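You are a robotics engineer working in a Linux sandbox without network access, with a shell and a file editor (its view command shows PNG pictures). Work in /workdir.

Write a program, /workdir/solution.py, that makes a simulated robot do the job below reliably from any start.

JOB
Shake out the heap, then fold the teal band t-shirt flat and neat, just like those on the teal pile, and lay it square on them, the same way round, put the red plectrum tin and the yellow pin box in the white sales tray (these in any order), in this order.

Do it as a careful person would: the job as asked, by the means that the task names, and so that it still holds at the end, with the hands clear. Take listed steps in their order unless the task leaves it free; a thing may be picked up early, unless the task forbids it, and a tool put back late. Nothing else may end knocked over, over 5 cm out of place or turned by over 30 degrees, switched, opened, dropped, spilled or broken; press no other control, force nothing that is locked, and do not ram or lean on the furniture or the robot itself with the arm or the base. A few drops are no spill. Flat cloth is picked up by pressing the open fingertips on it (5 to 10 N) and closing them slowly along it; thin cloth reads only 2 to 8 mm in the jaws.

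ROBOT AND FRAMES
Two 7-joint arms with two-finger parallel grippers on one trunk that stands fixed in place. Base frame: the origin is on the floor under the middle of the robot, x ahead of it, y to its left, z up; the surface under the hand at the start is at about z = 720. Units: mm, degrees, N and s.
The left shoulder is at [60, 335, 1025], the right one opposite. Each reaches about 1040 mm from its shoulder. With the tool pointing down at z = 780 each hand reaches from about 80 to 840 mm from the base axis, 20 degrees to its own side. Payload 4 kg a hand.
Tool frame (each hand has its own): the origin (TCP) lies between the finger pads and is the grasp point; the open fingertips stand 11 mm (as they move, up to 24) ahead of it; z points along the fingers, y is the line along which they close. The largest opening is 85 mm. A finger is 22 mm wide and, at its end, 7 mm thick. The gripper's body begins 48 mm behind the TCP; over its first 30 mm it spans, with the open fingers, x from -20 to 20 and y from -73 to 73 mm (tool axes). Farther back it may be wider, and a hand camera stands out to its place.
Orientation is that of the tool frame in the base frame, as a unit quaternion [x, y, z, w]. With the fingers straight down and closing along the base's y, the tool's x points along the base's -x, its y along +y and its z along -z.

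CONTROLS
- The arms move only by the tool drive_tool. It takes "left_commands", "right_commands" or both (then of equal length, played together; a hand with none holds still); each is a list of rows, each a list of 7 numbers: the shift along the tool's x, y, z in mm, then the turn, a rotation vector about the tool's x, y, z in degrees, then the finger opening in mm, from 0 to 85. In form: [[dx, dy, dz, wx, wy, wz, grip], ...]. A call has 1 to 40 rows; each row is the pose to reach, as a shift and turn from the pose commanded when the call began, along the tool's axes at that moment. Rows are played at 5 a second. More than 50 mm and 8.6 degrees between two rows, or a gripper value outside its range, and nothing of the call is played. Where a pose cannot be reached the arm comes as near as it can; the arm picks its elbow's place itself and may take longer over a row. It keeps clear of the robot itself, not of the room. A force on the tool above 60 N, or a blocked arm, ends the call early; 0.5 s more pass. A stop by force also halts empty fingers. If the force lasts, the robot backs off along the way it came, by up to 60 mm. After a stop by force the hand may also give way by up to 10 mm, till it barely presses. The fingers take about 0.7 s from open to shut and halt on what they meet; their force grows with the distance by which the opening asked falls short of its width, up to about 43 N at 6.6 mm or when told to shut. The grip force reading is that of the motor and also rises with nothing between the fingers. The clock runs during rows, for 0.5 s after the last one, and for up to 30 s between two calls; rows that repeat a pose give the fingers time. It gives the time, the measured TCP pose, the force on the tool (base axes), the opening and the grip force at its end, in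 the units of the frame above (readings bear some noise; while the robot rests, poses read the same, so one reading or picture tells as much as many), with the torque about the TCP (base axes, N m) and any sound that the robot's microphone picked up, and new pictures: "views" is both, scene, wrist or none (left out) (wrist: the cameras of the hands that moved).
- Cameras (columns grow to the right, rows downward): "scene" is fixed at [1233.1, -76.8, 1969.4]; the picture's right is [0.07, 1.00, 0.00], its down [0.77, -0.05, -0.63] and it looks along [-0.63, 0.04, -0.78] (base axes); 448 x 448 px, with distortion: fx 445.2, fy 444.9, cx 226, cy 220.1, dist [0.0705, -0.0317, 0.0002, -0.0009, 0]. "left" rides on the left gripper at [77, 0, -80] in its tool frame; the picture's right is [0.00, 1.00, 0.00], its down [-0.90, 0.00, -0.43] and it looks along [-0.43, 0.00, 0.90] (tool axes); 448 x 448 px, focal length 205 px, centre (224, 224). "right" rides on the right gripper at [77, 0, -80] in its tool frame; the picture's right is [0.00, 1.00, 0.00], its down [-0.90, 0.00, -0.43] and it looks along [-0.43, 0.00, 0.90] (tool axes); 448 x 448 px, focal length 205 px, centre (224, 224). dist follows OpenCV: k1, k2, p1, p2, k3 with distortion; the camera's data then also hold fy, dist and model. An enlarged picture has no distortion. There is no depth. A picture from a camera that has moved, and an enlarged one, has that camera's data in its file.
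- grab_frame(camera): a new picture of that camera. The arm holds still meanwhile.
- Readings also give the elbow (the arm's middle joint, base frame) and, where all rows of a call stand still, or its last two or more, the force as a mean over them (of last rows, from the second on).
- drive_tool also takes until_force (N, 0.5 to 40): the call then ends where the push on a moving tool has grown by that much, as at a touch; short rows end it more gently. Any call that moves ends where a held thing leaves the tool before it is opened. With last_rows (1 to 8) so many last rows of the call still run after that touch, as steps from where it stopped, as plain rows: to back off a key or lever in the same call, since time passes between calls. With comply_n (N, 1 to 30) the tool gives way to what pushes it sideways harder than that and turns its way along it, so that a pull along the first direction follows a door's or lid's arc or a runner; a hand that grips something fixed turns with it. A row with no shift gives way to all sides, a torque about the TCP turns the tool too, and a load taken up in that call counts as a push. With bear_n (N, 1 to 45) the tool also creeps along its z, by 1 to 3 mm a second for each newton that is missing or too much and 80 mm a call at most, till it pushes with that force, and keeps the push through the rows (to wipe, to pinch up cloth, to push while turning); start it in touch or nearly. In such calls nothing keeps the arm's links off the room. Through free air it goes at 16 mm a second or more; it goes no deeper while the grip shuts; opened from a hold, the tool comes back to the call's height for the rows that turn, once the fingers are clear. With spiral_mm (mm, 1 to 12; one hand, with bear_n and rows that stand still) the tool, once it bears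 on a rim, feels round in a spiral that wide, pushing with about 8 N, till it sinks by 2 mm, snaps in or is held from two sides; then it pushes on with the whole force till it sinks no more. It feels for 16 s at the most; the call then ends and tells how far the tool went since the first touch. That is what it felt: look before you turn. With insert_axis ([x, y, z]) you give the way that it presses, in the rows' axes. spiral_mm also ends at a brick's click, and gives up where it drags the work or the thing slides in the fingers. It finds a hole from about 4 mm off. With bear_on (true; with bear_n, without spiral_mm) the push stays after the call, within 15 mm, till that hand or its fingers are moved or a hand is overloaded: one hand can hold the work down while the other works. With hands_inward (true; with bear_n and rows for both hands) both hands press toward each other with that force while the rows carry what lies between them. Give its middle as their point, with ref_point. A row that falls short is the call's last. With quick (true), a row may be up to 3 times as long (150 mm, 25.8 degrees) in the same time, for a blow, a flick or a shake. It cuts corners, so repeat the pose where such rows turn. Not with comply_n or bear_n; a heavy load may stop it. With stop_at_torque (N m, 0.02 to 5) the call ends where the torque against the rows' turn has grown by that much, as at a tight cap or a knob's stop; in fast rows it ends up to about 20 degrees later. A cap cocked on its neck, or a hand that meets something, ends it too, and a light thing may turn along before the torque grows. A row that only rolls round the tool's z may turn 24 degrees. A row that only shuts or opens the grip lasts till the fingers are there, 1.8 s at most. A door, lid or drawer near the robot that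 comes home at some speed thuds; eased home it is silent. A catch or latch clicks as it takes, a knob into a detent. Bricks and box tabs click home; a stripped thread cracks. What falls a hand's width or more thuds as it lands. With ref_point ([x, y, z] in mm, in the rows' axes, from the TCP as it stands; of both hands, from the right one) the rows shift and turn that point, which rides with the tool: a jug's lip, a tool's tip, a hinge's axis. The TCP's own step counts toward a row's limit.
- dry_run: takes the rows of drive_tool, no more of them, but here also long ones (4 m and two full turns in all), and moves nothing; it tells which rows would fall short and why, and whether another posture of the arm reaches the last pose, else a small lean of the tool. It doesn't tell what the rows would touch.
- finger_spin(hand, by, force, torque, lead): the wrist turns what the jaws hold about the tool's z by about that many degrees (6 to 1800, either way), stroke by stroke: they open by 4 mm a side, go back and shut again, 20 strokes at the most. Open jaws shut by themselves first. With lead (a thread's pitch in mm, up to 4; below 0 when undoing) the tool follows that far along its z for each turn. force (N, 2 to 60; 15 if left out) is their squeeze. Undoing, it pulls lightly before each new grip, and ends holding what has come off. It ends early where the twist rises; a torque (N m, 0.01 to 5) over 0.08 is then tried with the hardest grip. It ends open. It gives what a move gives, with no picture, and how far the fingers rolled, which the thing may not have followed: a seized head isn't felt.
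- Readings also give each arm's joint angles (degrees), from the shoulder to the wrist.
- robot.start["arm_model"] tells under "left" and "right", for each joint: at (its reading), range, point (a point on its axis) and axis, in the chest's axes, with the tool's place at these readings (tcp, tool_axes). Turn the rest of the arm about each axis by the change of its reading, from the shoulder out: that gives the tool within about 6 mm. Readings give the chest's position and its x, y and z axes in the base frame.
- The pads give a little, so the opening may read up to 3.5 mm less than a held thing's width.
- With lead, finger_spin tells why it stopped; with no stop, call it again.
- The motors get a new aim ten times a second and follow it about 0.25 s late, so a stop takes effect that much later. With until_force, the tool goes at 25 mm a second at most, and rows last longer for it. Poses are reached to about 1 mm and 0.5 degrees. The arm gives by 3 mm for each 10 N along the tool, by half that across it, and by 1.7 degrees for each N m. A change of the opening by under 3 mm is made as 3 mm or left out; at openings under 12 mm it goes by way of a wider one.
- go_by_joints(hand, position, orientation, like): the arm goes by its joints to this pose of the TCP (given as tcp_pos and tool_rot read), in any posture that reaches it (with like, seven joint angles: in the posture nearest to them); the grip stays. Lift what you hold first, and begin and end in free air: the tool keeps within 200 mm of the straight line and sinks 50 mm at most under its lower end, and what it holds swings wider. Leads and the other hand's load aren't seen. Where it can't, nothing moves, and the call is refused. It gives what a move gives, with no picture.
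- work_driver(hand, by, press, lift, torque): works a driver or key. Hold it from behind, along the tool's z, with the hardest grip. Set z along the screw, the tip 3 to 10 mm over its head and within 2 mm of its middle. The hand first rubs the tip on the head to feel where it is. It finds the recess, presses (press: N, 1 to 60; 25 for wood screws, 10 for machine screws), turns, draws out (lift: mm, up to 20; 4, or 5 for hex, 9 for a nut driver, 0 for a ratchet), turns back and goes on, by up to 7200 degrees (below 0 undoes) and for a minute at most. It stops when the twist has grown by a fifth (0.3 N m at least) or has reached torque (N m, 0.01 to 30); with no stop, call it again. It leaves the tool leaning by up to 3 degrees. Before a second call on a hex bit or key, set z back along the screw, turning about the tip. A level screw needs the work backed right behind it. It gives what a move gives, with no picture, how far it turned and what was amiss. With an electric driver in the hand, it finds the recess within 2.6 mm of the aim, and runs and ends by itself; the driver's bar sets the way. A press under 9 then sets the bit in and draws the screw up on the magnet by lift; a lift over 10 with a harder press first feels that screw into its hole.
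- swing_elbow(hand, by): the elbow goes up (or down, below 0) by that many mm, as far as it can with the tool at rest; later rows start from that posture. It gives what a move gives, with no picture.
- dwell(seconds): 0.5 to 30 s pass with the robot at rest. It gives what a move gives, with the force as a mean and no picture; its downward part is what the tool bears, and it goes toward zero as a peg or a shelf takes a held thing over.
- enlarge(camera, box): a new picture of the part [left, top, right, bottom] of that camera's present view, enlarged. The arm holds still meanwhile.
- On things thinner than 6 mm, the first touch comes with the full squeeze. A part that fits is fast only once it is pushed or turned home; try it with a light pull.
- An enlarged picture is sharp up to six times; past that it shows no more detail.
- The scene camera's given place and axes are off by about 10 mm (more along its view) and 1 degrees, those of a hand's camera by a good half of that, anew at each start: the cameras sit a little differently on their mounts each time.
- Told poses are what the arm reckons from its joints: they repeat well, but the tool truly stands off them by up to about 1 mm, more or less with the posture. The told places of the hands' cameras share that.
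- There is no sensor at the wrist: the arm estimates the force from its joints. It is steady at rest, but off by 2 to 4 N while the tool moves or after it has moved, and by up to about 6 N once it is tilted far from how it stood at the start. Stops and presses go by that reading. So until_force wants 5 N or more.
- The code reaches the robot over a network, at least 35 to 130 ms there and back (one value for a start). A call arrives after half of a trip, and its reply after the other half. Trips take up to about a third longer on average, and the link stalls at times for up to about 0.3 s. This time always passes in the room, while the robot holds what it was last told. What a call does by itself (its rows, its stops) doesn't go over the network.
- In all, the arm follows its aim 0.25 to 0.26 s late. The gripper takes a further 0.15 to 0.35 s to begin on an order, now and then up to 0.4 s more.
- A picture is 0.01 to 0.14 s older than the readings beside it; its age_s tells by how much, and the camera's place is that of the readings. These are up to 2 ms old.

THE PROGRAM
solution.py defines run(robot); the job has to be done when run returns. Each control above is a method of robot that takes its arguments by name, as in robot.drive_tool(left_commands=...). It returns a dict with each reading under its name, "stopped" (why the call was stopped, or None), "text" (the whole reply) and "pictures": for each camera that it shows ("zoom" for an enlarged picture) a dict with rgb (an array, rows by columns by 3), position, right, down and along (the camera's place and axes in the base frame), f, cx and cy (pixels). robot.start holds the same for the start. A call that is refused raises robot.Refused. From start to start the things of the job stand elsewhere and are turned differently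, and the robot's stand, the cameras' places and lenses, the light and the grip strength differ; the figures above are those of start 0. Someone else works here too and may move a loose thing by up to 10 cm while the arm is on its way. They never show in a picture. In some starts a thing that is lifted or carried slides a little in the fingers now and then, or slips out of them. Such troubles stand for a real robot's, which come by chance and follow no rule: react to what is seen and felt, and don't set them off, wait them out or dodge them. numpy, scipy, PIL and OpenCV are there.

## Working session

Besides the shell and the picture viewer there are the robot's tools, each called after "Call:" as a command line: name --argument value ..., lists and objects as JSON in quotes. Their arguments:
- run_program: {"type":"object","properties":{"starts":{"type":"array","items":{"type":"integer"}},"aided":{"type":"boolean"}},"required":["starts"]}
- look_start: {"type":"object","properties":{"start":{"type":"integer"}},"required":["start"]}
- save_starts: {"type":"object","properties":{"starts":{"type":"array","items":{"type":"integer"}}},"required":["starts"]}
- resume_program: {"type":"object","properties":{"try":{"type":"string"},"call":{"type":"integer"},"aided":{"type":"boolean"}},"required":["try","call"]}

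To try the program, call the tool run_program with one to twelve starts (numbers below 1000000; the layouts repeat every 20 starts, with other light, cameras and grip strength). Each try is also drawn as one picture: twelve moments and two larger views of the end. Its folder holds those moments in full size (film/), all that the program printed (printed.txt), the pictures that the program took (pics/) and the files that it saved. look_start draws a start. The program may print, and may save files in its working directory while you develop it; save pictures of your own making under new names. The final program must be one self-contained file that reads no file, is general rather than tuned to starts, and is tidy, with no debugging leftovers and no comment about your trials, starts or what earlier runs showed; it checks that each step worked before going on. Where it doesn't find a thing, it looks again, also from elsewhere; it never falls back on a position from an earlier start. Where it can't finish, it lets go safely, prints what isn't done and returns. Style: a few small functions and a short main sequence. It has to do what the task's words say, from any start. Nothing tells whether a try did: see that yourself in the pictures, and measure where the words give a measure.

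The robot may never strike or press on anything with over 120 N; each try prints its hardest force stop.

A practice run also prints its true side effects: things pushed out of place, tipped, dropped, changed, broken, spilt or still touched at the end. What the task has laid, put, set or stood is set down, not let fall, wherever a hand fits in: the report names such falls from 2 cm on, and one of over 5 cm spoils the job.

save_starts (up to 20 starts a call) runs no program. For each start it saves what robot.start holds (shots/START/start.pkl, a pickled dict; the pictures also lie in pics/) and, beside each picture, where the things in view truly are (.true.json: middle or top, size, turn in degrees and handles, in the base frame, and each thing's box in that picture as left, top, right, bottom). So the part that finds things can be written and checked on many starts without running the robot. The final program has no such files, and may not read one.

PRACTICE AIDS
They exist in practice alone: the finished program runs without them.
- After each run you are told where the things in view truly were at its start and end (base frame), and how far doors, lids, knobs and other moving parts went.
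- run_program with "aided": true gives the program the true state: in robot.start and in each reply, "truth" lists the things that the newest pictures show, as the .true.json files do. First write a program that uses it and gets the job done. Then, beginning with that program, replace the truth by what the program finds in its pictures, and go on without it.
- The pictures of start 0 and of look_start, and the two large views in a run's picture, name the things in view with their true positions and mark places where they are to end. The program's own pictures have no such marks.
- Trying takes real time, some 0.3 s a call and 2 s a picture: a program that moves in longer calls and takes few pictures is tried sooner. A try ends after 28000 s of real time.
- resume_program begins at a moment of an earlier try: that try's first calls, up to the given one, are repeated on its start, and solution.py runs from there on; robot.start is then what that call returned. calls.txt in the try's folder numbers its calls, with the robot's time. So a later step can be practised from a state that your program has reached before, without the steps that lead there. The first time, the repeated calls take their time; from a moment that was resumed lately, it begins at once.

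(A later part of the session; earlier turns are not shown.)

View /workdir/runs/050_start116/film.png

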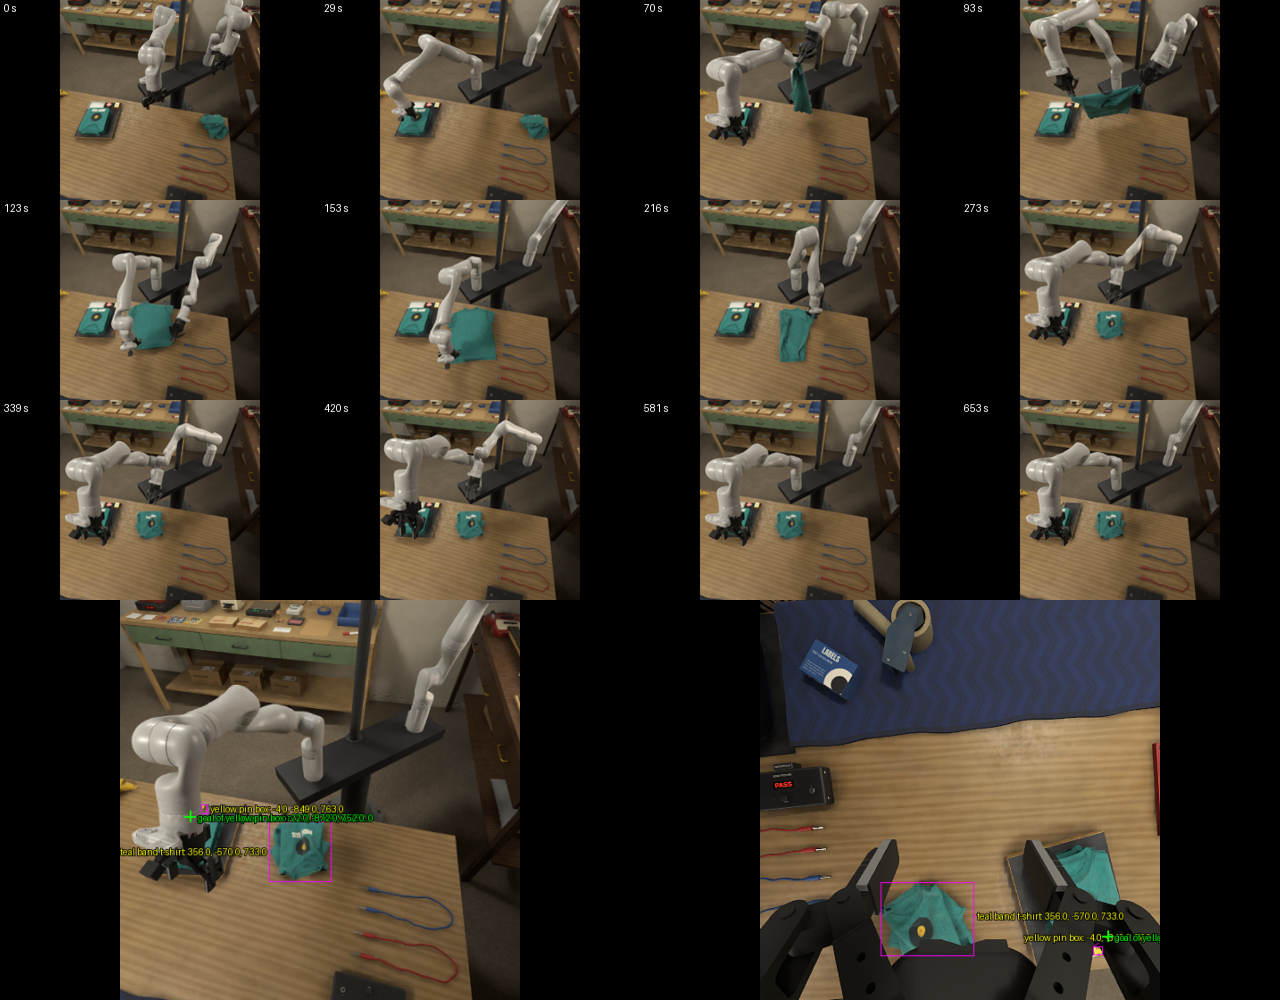

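```bash
cd /workdir && sed -n 420,900p solution.py
```

```text
            warm, green = r - b, g - 0.62 * r - 0.38 * b
            glare = (g > np.median(g[sample]) + 0.1) & (warm > 0.05)
            odd = (warm < 0.5 * np.median(warm[sample])) & ~glare | (np.abs(green - np.median(green[sample])) > 0.13)
            votes = votes + shown * np.where(odd, 1.01, -1)
    return votes > 0


class Bench:
    """The table top. Places on it are told by their depth from the near edge and their distance left of the origin."""

    def __init__(self, z, ahead, origin, views):
        self.z, self.ahead, self.left, self.origin = z, ahead, leftward(ahead), origin
        self.grid = Grid(origin + 400 * ahead, 700, ahead, 4)
        self.things = things_on_table(views, self.grid, z, origin + 150 * ahead) & (self.depth(self.grid.points) > 20)
        self.things = morph(self.things, cv2.MORPH_OPEN, 1)
        self.board = self.things

    def sort_things(self, heap, pile):
        """Forgets the heap and notes which of the other things is the board."""
        count, labels = cv2.connectedComponents(self.things.astype(np.uint8))
        near = [np.isin(labels, labels[self.things & (np.linalg.norm(self.grid.points - p, axis=-1) < 60)]) for p in (heap, pile)]
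        self.things, self.board = self.things & ~near[0], ndimage.binary_fill_holes(near[1])
        taken = morph(self.things, cv2.MORPH_CLOSE, 10) | self.board
        self.gaps = (ndimage.distance_transform_edt(~taken) - ndimage.distance_transform_edt(taken)) * self.grid.cell

    def lookup(self, layer, places):
        return ndimage.map_coordinates(layer.astype(float), np.moveaxis(self.grid.cells(places), -1, 0), order=1, mode="nearest")

    def clearance(self, places):
        return self.lookup(self.gaps, np.reshape(places, (-1, 2))).min()

    def depth(self, places):
        return (np.asarray(places)[..., :2] - self.origin) @ self.ahead

    def spot(self, depth, side):
        return self.origin + depth * self.ahead + side * self.left

    def above(self, place, height):
        return at(place, self.z + height)


def feel_top(arms, hand, place, guess):
    """The height of the top at that place, by a light touch."""
    arms.move({hand: [Pose(at(place, guess + 100), grip=0), Pose(at(place, guess + 30))], OTHER[hand]: [rest_pose(arms, OTHER[hand], at(place, guess))]})
    start = arms.pose(hand)
    path = [Pose(start.place - [0, 0, 5 * k], start.yaw, start.lean, 0) for k in range(1, 17)]
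    if not arms.play({hand: path}, until_force=7)["stopped"]:
        raise Trouble("no top was felt")
    return arms.place(hand)[2] - tip_drop(start.lean)


def tip_drop(lean):
    """How far the edge of a leaning fingertip is below its middle."""
    return 11 * np.sin(np.radians(np.hypot(*lean)))


def rest_pose(arms, hand, busy):
    """High up on the hand's own side, well away from a place on the table where the other hand works."""
    side = SIDE[hand] * max(SIDE[hand] * arms.shoulder[hand][1] + 120, SIDE[hand] * busy[1] + 500)
    place = np.array([arms.shoulder[hand][0] + 450, side, busy[2] + 380])
    return Pose(place, arms.easy_yaw(hand, place), None, 85)


def look_down(eyes, target, left, radius, hands=HANDS):
    """Close-ups of target by the hands, from either side above it."""
    arms = eyes.arms
    offset = {h: at(SIDE[h] * 170 * left * (len(hands) - 1), 200 + 0.9 * radius) for h in hands}
    arms.move({h: [Pose(at(arms.place(h), max(arms.place(h)[2], target[2] + 110))),
                   eyes.aim(h, target, offset[h], arms.easy_yaw(h, target + offset[h], left))] for h in hands})
    return [eyes.close_up(h, target, radius) for h in hands]


def search(eyes, pictures):
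    """Rough places of heap and pile, from the first pictures or else from looks over the table, part by part."""
    views = [eyes.view(h, pictures[h]) for h in HANDS] + [View(pictures["scene"])]
    for way in (0, -30, 30, -60, 60):
        if found := teal_things(views, TABLE_GUESS):
            return found
        with suppress(Trouble):
            look_down(eyes, at(650 * heading(way), TABLE_GUESS), heading(way + 90), 400)
            views += [eyes.whole(h) for h in HANDS]
    raise Trouble("the heap and the pile were not found")


def survey(arms, eyes, pictures):
    """Finds heap and pile, takes the cameras' errors out and maps the table between the two."""
    heap, pile = search(eyes, pictures)
    middle, left = (heap + pile) / 2, unit(heap - pile) * np.sign(leftward(pile) @ heap)
    ahead = -leftward(left)
    targets = dict(zip(HANDS, sorted((heap, pile), key=lambda p: -p @ left)))
    near = {h: [] for h in HANDS}
    for turn, depth, inward in ((-90, -100, 0), (90, 50, 0), (0, 0, 110)):
        arms.move({h: [eyes.aim(h, at(p, TABLE_GUESS), at(depth * ahead - SIDE[h] * inward * left, 440),
                                arms.easy_yaw(h, p) + SIDE[h] * turn)] for h, p in targets.items()})
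        for h, p in targets.items():
            near[h].append(eyes.close_up(h, at(p, TABLE_GUESS + 30), 240))
    wide = look_down(eyes, at(middle + 40 * ahead, TABLE_GUESS), left, 360) + [eyes.whole(h) for h in HANDS]
    hand = min(HANDS, key=lambda h: abs(np.linalg.norm(middle - arms.shoulder[h][:2]) - 500))
    table = feel_top(arms, hand, middle, TABLE_GUESS)
    pairs = [(a, b, targets[h]) for h in HANDS for a, b in combinations(near[h], 2)] + [(*wide[:2], middle)]
    eyes.mount = mount_errors([(a, b, *shared_marks(a, b, Grid(p, 350), table)) for a, b, p in pairs], table)
    for view in wide:
        view.correct(eyes.mount[view.hand])
    bench = Bench(table, *near_edge(wide[2:], heap, pile, table), wide)
    bench.sort_things(heap, pile)
    return bench, heap, pile


# ---------------------------------------------------------------- the shirt's outline

HEM, HALF_WIDTH, COLLAR_TO_PRINT = 420.0, 156.0, 124.0
HALF_SHIRT = np.array([(-1, 0), (-8, 30), (-15, 44), (-1, 60), (31, 128), (85, 250), (171, 198), (161, HALF_WIDTH),
                       (HEM, HALF_WIDTH), (HEM, 0)])
SHIRT = np.vstack([HALF_SHIRT, HALF_SHIRT[-2:0:-1] * [1, -1]])


class Frame:
    """A level frame: places are told by their distance along its axis and to the left of that."""

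    def __init__(self, origin, axis):
        self.origin, self.axis, self.left = np.asarray(origin, float), unit(axis), leftward(unit(axis))

    def spot(self, along, side):
        return self.origin + np.multiply.outer(along, self.axis) + np.multiply.outer(side, self.left)

    def local(self, places):
        return (np.asarray(places)[..., :2] - self.origin) @ np.array([self.axis, self.left]).T


class Outline:
    """The shirt as seen from above."""

    def __init__(self, views, bench, middle, height=3):
        self.grid = Grid(middle, 480, bench.ahead)
        allowed = (bench.depth(self.grid.points) > 0) & (bench.lookup(bench.board, self.grid.points) < 0.5)
        cloth, bare, printed = False, False, []
        for view in views:
            rgb, shown = view.from_above(self.grid, bench.z + height)
            teal = is_teal(rgb) & shown & allowed
            filled = ndimage.binary_fill_holes(morph(teal, cv2.MORPH_CLOSE, 2))
            cloth, bare = cloth | filled, bare | (shown & ~filled)
            light = rgb[..., 0] > 0.9 * np.maximum(rgb[..., 1], rgb[teal, 1].sum() / max(teal.sum(), 1))
            printed.append(self.grid.points[morph(filled & light, cv2.MORPH_OPEN, 1)])
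        parts = blobs(morph(cloth & ~bare, cv2.MORPH_OPEN, 1), 5000 / CELL ** 2)
        if not parts:
            raise Trouble("the shirt is not in sight")
        self.mask = min(parts, key=lambda part: np.linalg.norm(self.grid.points[part].mean(axis=0) - middle))
        self.points, self.print = self.grid.points[self.mask], np.vstack(printed)
        self.print_shows = max(map(len, printed)) * CELL ** 2 > 1200
        self.free = self.points[bench.lookup(bench.gaps, self.points) > 15]
        self.inside = CELL * (ndimage.distance_transform_edt(self.mask) - ndimage.distance_transform_edt(~self.mask))

    def depth_in(self, places):
        return ndimage.map_coordinates(self.inside, np.moveaxis(self.grid.cells(places), -1, 0), order=1, mode="nearest")

    def share_of_flat(self):
        return len(self.points) * CELL ** 2 / cv2.contourArea(SHIRT.astype(np.float32))

    def tip(self, score):
        """The point of the cloth, clear of other things, that scores highest, and the direction from there into the cloth."""
        corner = self.free[np.argmax(score(self.free))]
        return corner, unit(self.points[np.linalg.norm(self.points - corner, axis=1) < 50].mean(axis=0) - corner)

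    def hem(self, ahead):
        """How nearly the end from which the cloth runs ahead has the shape of the hem, and the frame at its middle."""
        fits = []
        for turn in range(-20, 21):
            frame = Frame(np.zeros(2), heading(bearing(ahead) + turn))
            along, side = frame.local(self.points[::3]).T
            end = np.percentile(along, 0.5)
            band = side[along < end + 140]
            low, high = np.percentile(band, [1, 99])
            filled = 3 * len(band) * CELL ** 2 / (140 * max(high - low + 6, 2 * HALF_WIDTH - 20))
            fits.append((filled * min(1, (2 * HALF_WIDTH + 20) / (high - low)), Frame(frame.spot(end, (low + high) / 2), frame.axis)))
        return max(fits, key=lambda fit: fit[0])

    def shirt_frame(self, hem):
        """The frame at the neck, pointing to the hem, in which the flat shirt fits this outline best."""
        rim = np.vstack([np.linspace(a, b, int(np.linalg.norm(b - a) / 8) + 1, endpoint=False)
                         for a, b in zip(SHIRT, np.roll(SHIRT, -1, axis=0))])
        rim = rim[(np.abs(rim[:, 1]) < 170) & (rim[:, 0] < HEM - 30)]

        def placed(p):
            return Frame(p[:2], heading(p[2]))

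        fit = np.array([*hem.spot(HEM + 10, 0), bearing(-hem.axis)])
        for slack in (30, 10, 4):
            fit = optimize.least_squares(lambda p: np.arctan(self.depth_in(placed(p).spot(*rim.T)) / slack), fit,
                                         x_scale=[1, 1, 0.3], max_nfev=25).x
        return placed(fit)

    def edge(self, start, way):
        """The last place on the cloth, going from start along way."""
        places = start + np.outer(np.arange(0, 450.0), way)
        return places[np.argmax(self.depth_in(places) < 0)]

    def reach(self, frame, side, first, last):
        """How far the cloth extends to one side of the frame's axis, between those distances along it."""
        a, b = frame.local(self.points).T
        return (side * b[(first < a) & (a < last)]).max(initial=0)


def box_round(points, axis, play=20):
    """The frame at the middle of the tightest box round the points that lies near axis, and its length and width."""
    boxes = []
    for turn in np.arange(-play, play + 0.1, 0.5):
        frame = Frame(np.zeros(2), heading(bearing(axis) + turn))
        low, high = np.percentile(frame.local(points), [1, 99], axis=0)
        boxes.append((Frame(frame.spot(*(low + high) / 2), frame.axis), (high - low) / 0.98))
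    return min(boxes, key=lambda box: box[1].prod())


# ---------------------------------------------------------------- handling cloth

PINCH_WIDTH = 36.0
NOWHERE = np.zeros(2)


class Job:
    """What the steps share: arms, cameras, table, work place and the latest sight of the shirt.

    Where only one hand reaches the far end of the work place, that is the far hand."""

    def __init__(self, arms):
        self.arms, self.eyes = arms, Eyes(arms)
        self.bench, self.heap, near = survey(arms, self.eyes, arms.robot.start["pictures"])
        self.heap_hand = max(HANDS, key=lambda h: SIDE[h] * (self.heap - near) @ self.bench.left)
        self.pile = Pile(self, OTHER[self.heap_hand], near)
        self.work = work_place(arms, self.bench, 0)
        self.far_hand = next((OTHER[h] for h in HANDS if farthest(self, self.work, h, 140, HEM) < HEM - 100), None)
        if self.far_hand:
            self.work = work_place(arms, self.bench, -20 * SIDE[self.far_hand])
        self.outline = None

    def look(self, middle=None, radius=340, hands=HANDS, height=3):
        middle = self.work.spot(200, 0) if middle is None else middle
        views = look_down(self.eyes, self.bench.above(middle, 0), self.bench.left, radius, hands)
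        try:
            self.outline = Outline(views, self.bench, middle, height)
        except Trouble:
            self.outline = Outline([self.eyes.whole(h) for h in hands], self.bench, middle, height)
        return self.outline

    def rest(self, hand):
        return [Pose(self.arms.place(hand) + [0, 0, 60]), rest_pose(self.arms, hand, self.bench.above(self.bench.origin, 0))]

    def withdraw(self):
        """Takes both hands to rest; arms that are in each other's way are first drawn apart, in turn."""
        arms = self.arms
        for _ in range(4):
            with suppress(Trouble):
                if arms.place("left")[1] > arms.place("right")[1] + 150:
                    arms.move({h: self.rest(h) for h in HANDS})
                    break
            for hand in HANDS:
                with suppress(Trouble):
                    place = arms.place(hand) + [0, 80 * SIDE[hand], 0]
                    arms.move({hand: [Pose(at(place, max(place[2], self.bench.z + 160)), None, arms.pose(hand).lean)]})
        self.ease(HANDS)

    def ease(self, hands):
        """Brings those of these empty hands whose arms have wound themselves up to rest in an easy posture."""
        if twisted := [h for h in hands if self.arms.twisted(h)]:
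            with suppress(Trouble):
                self.arms.move({h: self.rest(h) for h in hands})
            for hand in twisted:
                with suppress(Trouble):
                    self.arms.untwist(hand, self.rest(hand)[-1])


def work_place(arms, bench, turn):
    """The frame, turned so from the table's, that leaves the flat shirt the most room and has its ends within easy reach."""
    rim = np.array([(30, 130), (85, 250), (130, 235), (170, 200), (250, 160), (340, 160), (420, 160)])
    rim, grips = np.vstack([rim, rim * [1, -1]]), np.array([(30, 76), (410, 140)])
    body = np.array(list(product(range(200, 420, 10), range(-140, 141, 20))))

    def cost(frame):
        places = frame.spot(*rim.T)
        crowding = np.maximum(0, 45 - bench.lookup(bench.gaps, places)) * (1 + 2 * bench.lookup(bench.board, places))
        spans = np.array([np.linalg.norm(frame.spot(*(grips * [1, SIDE[h]]).T) - arms.shoulder[h][:2], axis=1) for h in HANDS])
        return (np.sqrt(np.mean(crowding ** 2)) + 0.15 * max(0, spans.max() - 720) + 0.5 * max(0, 320 - abs(turn) - spans.min())
                + 0.02 * bench.depth(frame.origin) + 4 * bench.lookup(bench.things, frame.spot(*body.T)).sum())

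    axis = heading(bearing(bench.ahead) + turn)
    return min((Frame(bench.spot(depth, side), axis) for depth in range(30, 200, 15) for side in range(-150, 151, 10)), key=cost)


def farthest(job, frame, hand, side, along, reach=978):
    """That distance along the frame, or less if the hand would not reach so far."""
    a, b = frame.local(job.arms.shoulder[hand])
    return min(along, a + np.sqrt(max(0, reach ** 2 - (SIDE[hand] * side - b) ** 2)) - 1.5)


def nearest(job, frame, side, along, gap=215):
    """That distance along the frame, or more if a hand, that far to either side, would come too near a shoulder."""
    shoulders = frame.local([job.arms.shoulder[h] for h in HANDS])
    return max(along, *(a + np.sqrt(max(0, gap ** 2 - (abs(b) - side) ** 2)) for a, b in shoulders))


def move_both(arms, *stages):
    arms.move({h: [stage[h] for stage in stages] for h in HANDS})


def pinch_pose(job, hand, place, closing, width=PINCH_WIDTH):
    """The pose on the table that closes most nearly along that line, leans least and keeps clear of things."""
    arms, choices = job.arms, []
    for turn in range(-120, 121, 5):
        yaw = arms.easy_yaw(hand, place, closing) + turn
        lean = arms.least_lean(hand, job.bench.above(place, 0), -heading(yaw), most=62, care=1)
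        if lean is not None:
            fingers = job.bench.clearance([place + way * (width / 2 + 8) * heading(yaw + 90) for way in (-1, 0, 1)])
            camera = job.bench.lookup(job.bench.board, np.array([place - 80 * heading(yaw)]))[0]
            cost = abs((turn + 90) % 180 - 90) + 0.7 * np.hypot(*lean) + 4 * max(0, 20 - fingers) + 60 * camera + 0.01 * abs(turn)
            choices.append((cost, Pose(job.bench.above(place, tip_drop(lean)), yaw, lean, width)))
    if not choices:
        raise Trouble(f"the {hand} hand does not reach the cloth")
    return min(choices, key=lambda choice: choice[0])[1]


def pinch(job, poses, thickness=3.0, holding=(), inward=None):
    """Presses the open fingertips on the cloth and closes them slowly along it; the finger toward inward stays put."""
    arms = job.arms
    goals = {h: [Pose(p.place + [0, 0, rise], p.yaw, p.lean, p.grip) for rise in (70, thickness)] for h, p in poses.items()}
    idle = {h: job.rest(h) for h in HANDS if h not in holding and h not in poses}
    if any(SIDE[h] * (arms.place(h) - poses[OTHER[h]].place)[:2] @ job.bench.left < 300 for h in idle):
        arms.move(idle)
    else:
        goals.update(idle)
    arms.move(goals)
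    press = dict(bear_n=8, insert_axis=unit(sum(arms.rotation(h).inv().apply([0, 0, -1]) for h in poses)).tolist())
    for _ in range(3):
        reply = arms.play({h: [arms.pose(h)] * 3 for h in poses}, **press)
        if min(reply[h + "_ft_force"][2] for h in poses) > 3:
            break
    paths = {}
    for hand in poses:
        p = arms.pose(hand)
        closing = heading(p.yaw + 90)
        shift = closing * (0 if inward is None else closing @ inward[hand]) / 2
        openings = [*np.linspace(p.grip, 13, 6)[1:], 0, 0, 0, 0]
        gone = [0, *(p.grip - np.array(openings[:5])), p.grip - 8, p.grip - 4, p.grip - 4]
        paths[hand] = [Pose(p.place + at(k % 2 * heading(p.yaw) + gone[k] * shift, 0), p.yaw, p.lean, opening)
                       for k, opening in enumerate(openings)]
    arms.play(paths, **press)
    check_hold(arms, poses)


def pinch_tips(job, tips, holding=()):
    pinch(job, {h: pinch_pose(job, h, corner + 18 * inward, leftward(inward)) for h, (corner, inward) in tips.items()}, 6, holding)


def check_hold(arms, hands):
    for hand in hands:
        if arms.opening(hand) < 0.8:
            raise Trouble(f"the {hand} hand holds no cloth")


def let_go(job, ways, width=PINCH_WIDTH):
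    """Opens the hands and strokes each along its way, then draws it up."""
    goals = {}
    for hand, way in ways.items():
        p = job.arms.pose(hand)
        goals[hand] = [Pose(grip=width), Pose(), Pose(), Pose(p.place + at(way, 0), None, p.lean, step=12),
                       Pose(p.place + at(way, 75), None, p.lean, step=40)]
    job.arms.move(goals)
    job.ease(ways)


def retry(job, step, times=3):
    """Runs a step that begins with a pinch, again after a fresh look if the fingers come up empty."""
    for left in reversed(range(times)):
        try:
            return step()
        except Trouble:
            if not left:
                raise
            set_down(job)
            job.look()


def set_down(job):
    """Lowers any cloth in the hands onto the table's free part, lets it go and lifts the hands."""
    arms, bench = job.arms, job.bench
    aloft = [h for h in HANDS if arms.grip[h] == 0 and arms.opening(h) > 0.8 and arms.place(h)[2] > bench.z + 80]
    with suppress(Trouble):
        if aloft:
            places = {h: job.work.spot(150, SIDE[h] * 130) for h in aloft}
            arms.move({h: [Pose(at(p, arms.place(h)[2]), step=60), Pose(bench.above(p, 50), step=60)] for h, p in places.items()})
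    with suppress(Trouble):
        arms.move({h: [Pose(grip=min(50, arms.opening(h) + 25)), Pose(), Pose(), Pose(arms.place(h) + [0, 0, 70], None, arms.pose(h).lean, step=40)]
                   for h in HANDS})
    job.withdraw()


# ---------------------------------------------------------------- shaking out

def shake(job, hands, way):
    rests = {h: job.arms.pose(h) for h in hands}
    job.arms.move({h: [Pose(p.place + share * np.asarray(way), None, p.lean) for share in (1, 1, -1, -1, 1, 1, -1, -1, 0, 0)]
                   for h, p in rests.items()})
    check_hold(job.arms, hands)


def take_heap(job):
    """Takes hold of the heap's top, a little lower each time the fingers come up empty."""
    arms, hand = job.arms, job.heap_hand
    for height in (60, 40, 20, 20):
        job.heap = job.look(job.heap, 200, [hand], 45).points.mean(axis=0)
        place = job.bench.above(job.heap, height)
        arms.move({hand: [Pose(place + [0, 0, 90], grip=50), Pose(place)] + [Pose(place - [0, 0, k], grip=0) for k in range(1, 6)]})
        if arms.opening(hand) > 0.8:
            return
    take_side(job, 1)


def take_off_pile(job):
    """Lifts the shirt off the pile and sets it down on the table."""
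    arms, hand = job.arms, job.pile.hand
    place = at(job.pile.frame.spot(30, 0), job.pile.top + 30)
    pinch(job, {hand: Pose(place, arms.easy_yaw(hand, place), arms.least_lean(hand, place), PINCH_WIDTH)}, 15)
    arms.move({hand: [Pose(place + [0, 0, 340], step=50)]})
    job.pile.added = 0
    set_down(job)
    job.pile.frame = job.pile.outline(job)[0]


def take_side(job, side):
    """Takes hold of the shirt, with the heap's hand, where it reaches farthest toward that hand's side (1) or the other (-1)."""
    hand = job.heap_hand
    way, shoulder = side * SIDE[hand] * job.bench.left - 0.3 * job.bench.ahead, job.arms.shoulder[hand][:2]

    def score(points):
        return points @ way - 3 * np.maximum(0, np.linalg.norm(points - shoulder, axis=1) - 900)

    retry(job, lambda: pinch_tips(job, {hand: job.outline.tip(score)}))


def take_again(job):
    """Finds the shirt on the table, or else fetches it from the pile, and takes hold of it."""
    try:
        job.look()
    except Trouble:
        take_off_pile(job)
        job.look()
    take_side(job, -1)


def take_far_tip(job):
    """Takes hold of the tip that lies farthest off and of that near end which is farther from it: in the end, both sleeves."""
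    outline, work = job.outline, job.work
    far = outline.tip(lambda points: work.local(points)[:, 0] + 0.3 * np.abs(work.local(points)[:, 1]))
    ends = {h: outline.tip(lambda points: work.local(points) @ [-0.5, SIDE[h]]) for h in HANDS}
    hand = max(HANDS, key=lambda h: np.linalg.norm(ends[h][0] - far[0]) + 30 * (h == job.heap_hand))
    pinch_tips(job, {hand: ends[hand], OTHER[hand]: far})


def string_out(job, length, taker):
    """Lifts the shirt by one hand, shakes it and draws it out along the table; the taker then pinches the trailing tip."""
    arms, bench, hand = job.arms, job.bench, job.heap_hand
    middle = Frame(bench.spot(135, (job.work.origin - bench.origin) @ bench.left + 70 * SIDE[hand]), bench.ahead)
    while np.linalg.norm(middle.spot(0, -SIDE[hand] * (length / 2 - 20)) - arms.shoulder[hand][:2]) > 910:
        middle.origin = middle.spot(0, 10 * SIDE[hand])
    start, end = (middle.spot(0, way * SIDE[hand] * (length / 2 - 20)) for way in (-1, 1))
    lifted = bench.above(start + 0.15 * (end - start), length + 20)
    arms.move({hand: [Pose(arms.place(hand) + [0, 0, 0.4 * length], step=60), Pose(lifted, arms.easy_yaw(hand, lifted), step=80)],
               OTHER[hand]: job.rest(OTHER[hand])})
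    shake(job, [hand], [0, 0, 35])
    arms.move({hand: [Pose(at(lifted, bench.z + 0.85 * length), step=60), Pose(bench.above(end, 25), arms.easy_yaw(hand, end), step=60)]})
    check_hold(arms, [hand])
    if taker == hand:
        let_go(job, {hand: NOWHERE})
    outline = job.look(start + 0.2 * (end - start), 230, [taker], 8)
    pinch_tips(job, {taker: outline.tip(lambda points: np.linalg.norm(points - end, axis=1))}, holding=[hand])


def spread(job):
    """Lifts the shirt stretched between both hands, shakes it and draws it onto the table, toward the robot."""
    arms, bench, work = job.arms, job.bench, job.work
    half = 0.49 * np.linalg.norm(arms.place("left")[:2] - arms.place("right")[:2])
    near, far = max(40, 320 - work.origin @ work.axis), min(farthest(job, work, h, half, 455) for h in HANDS)
```

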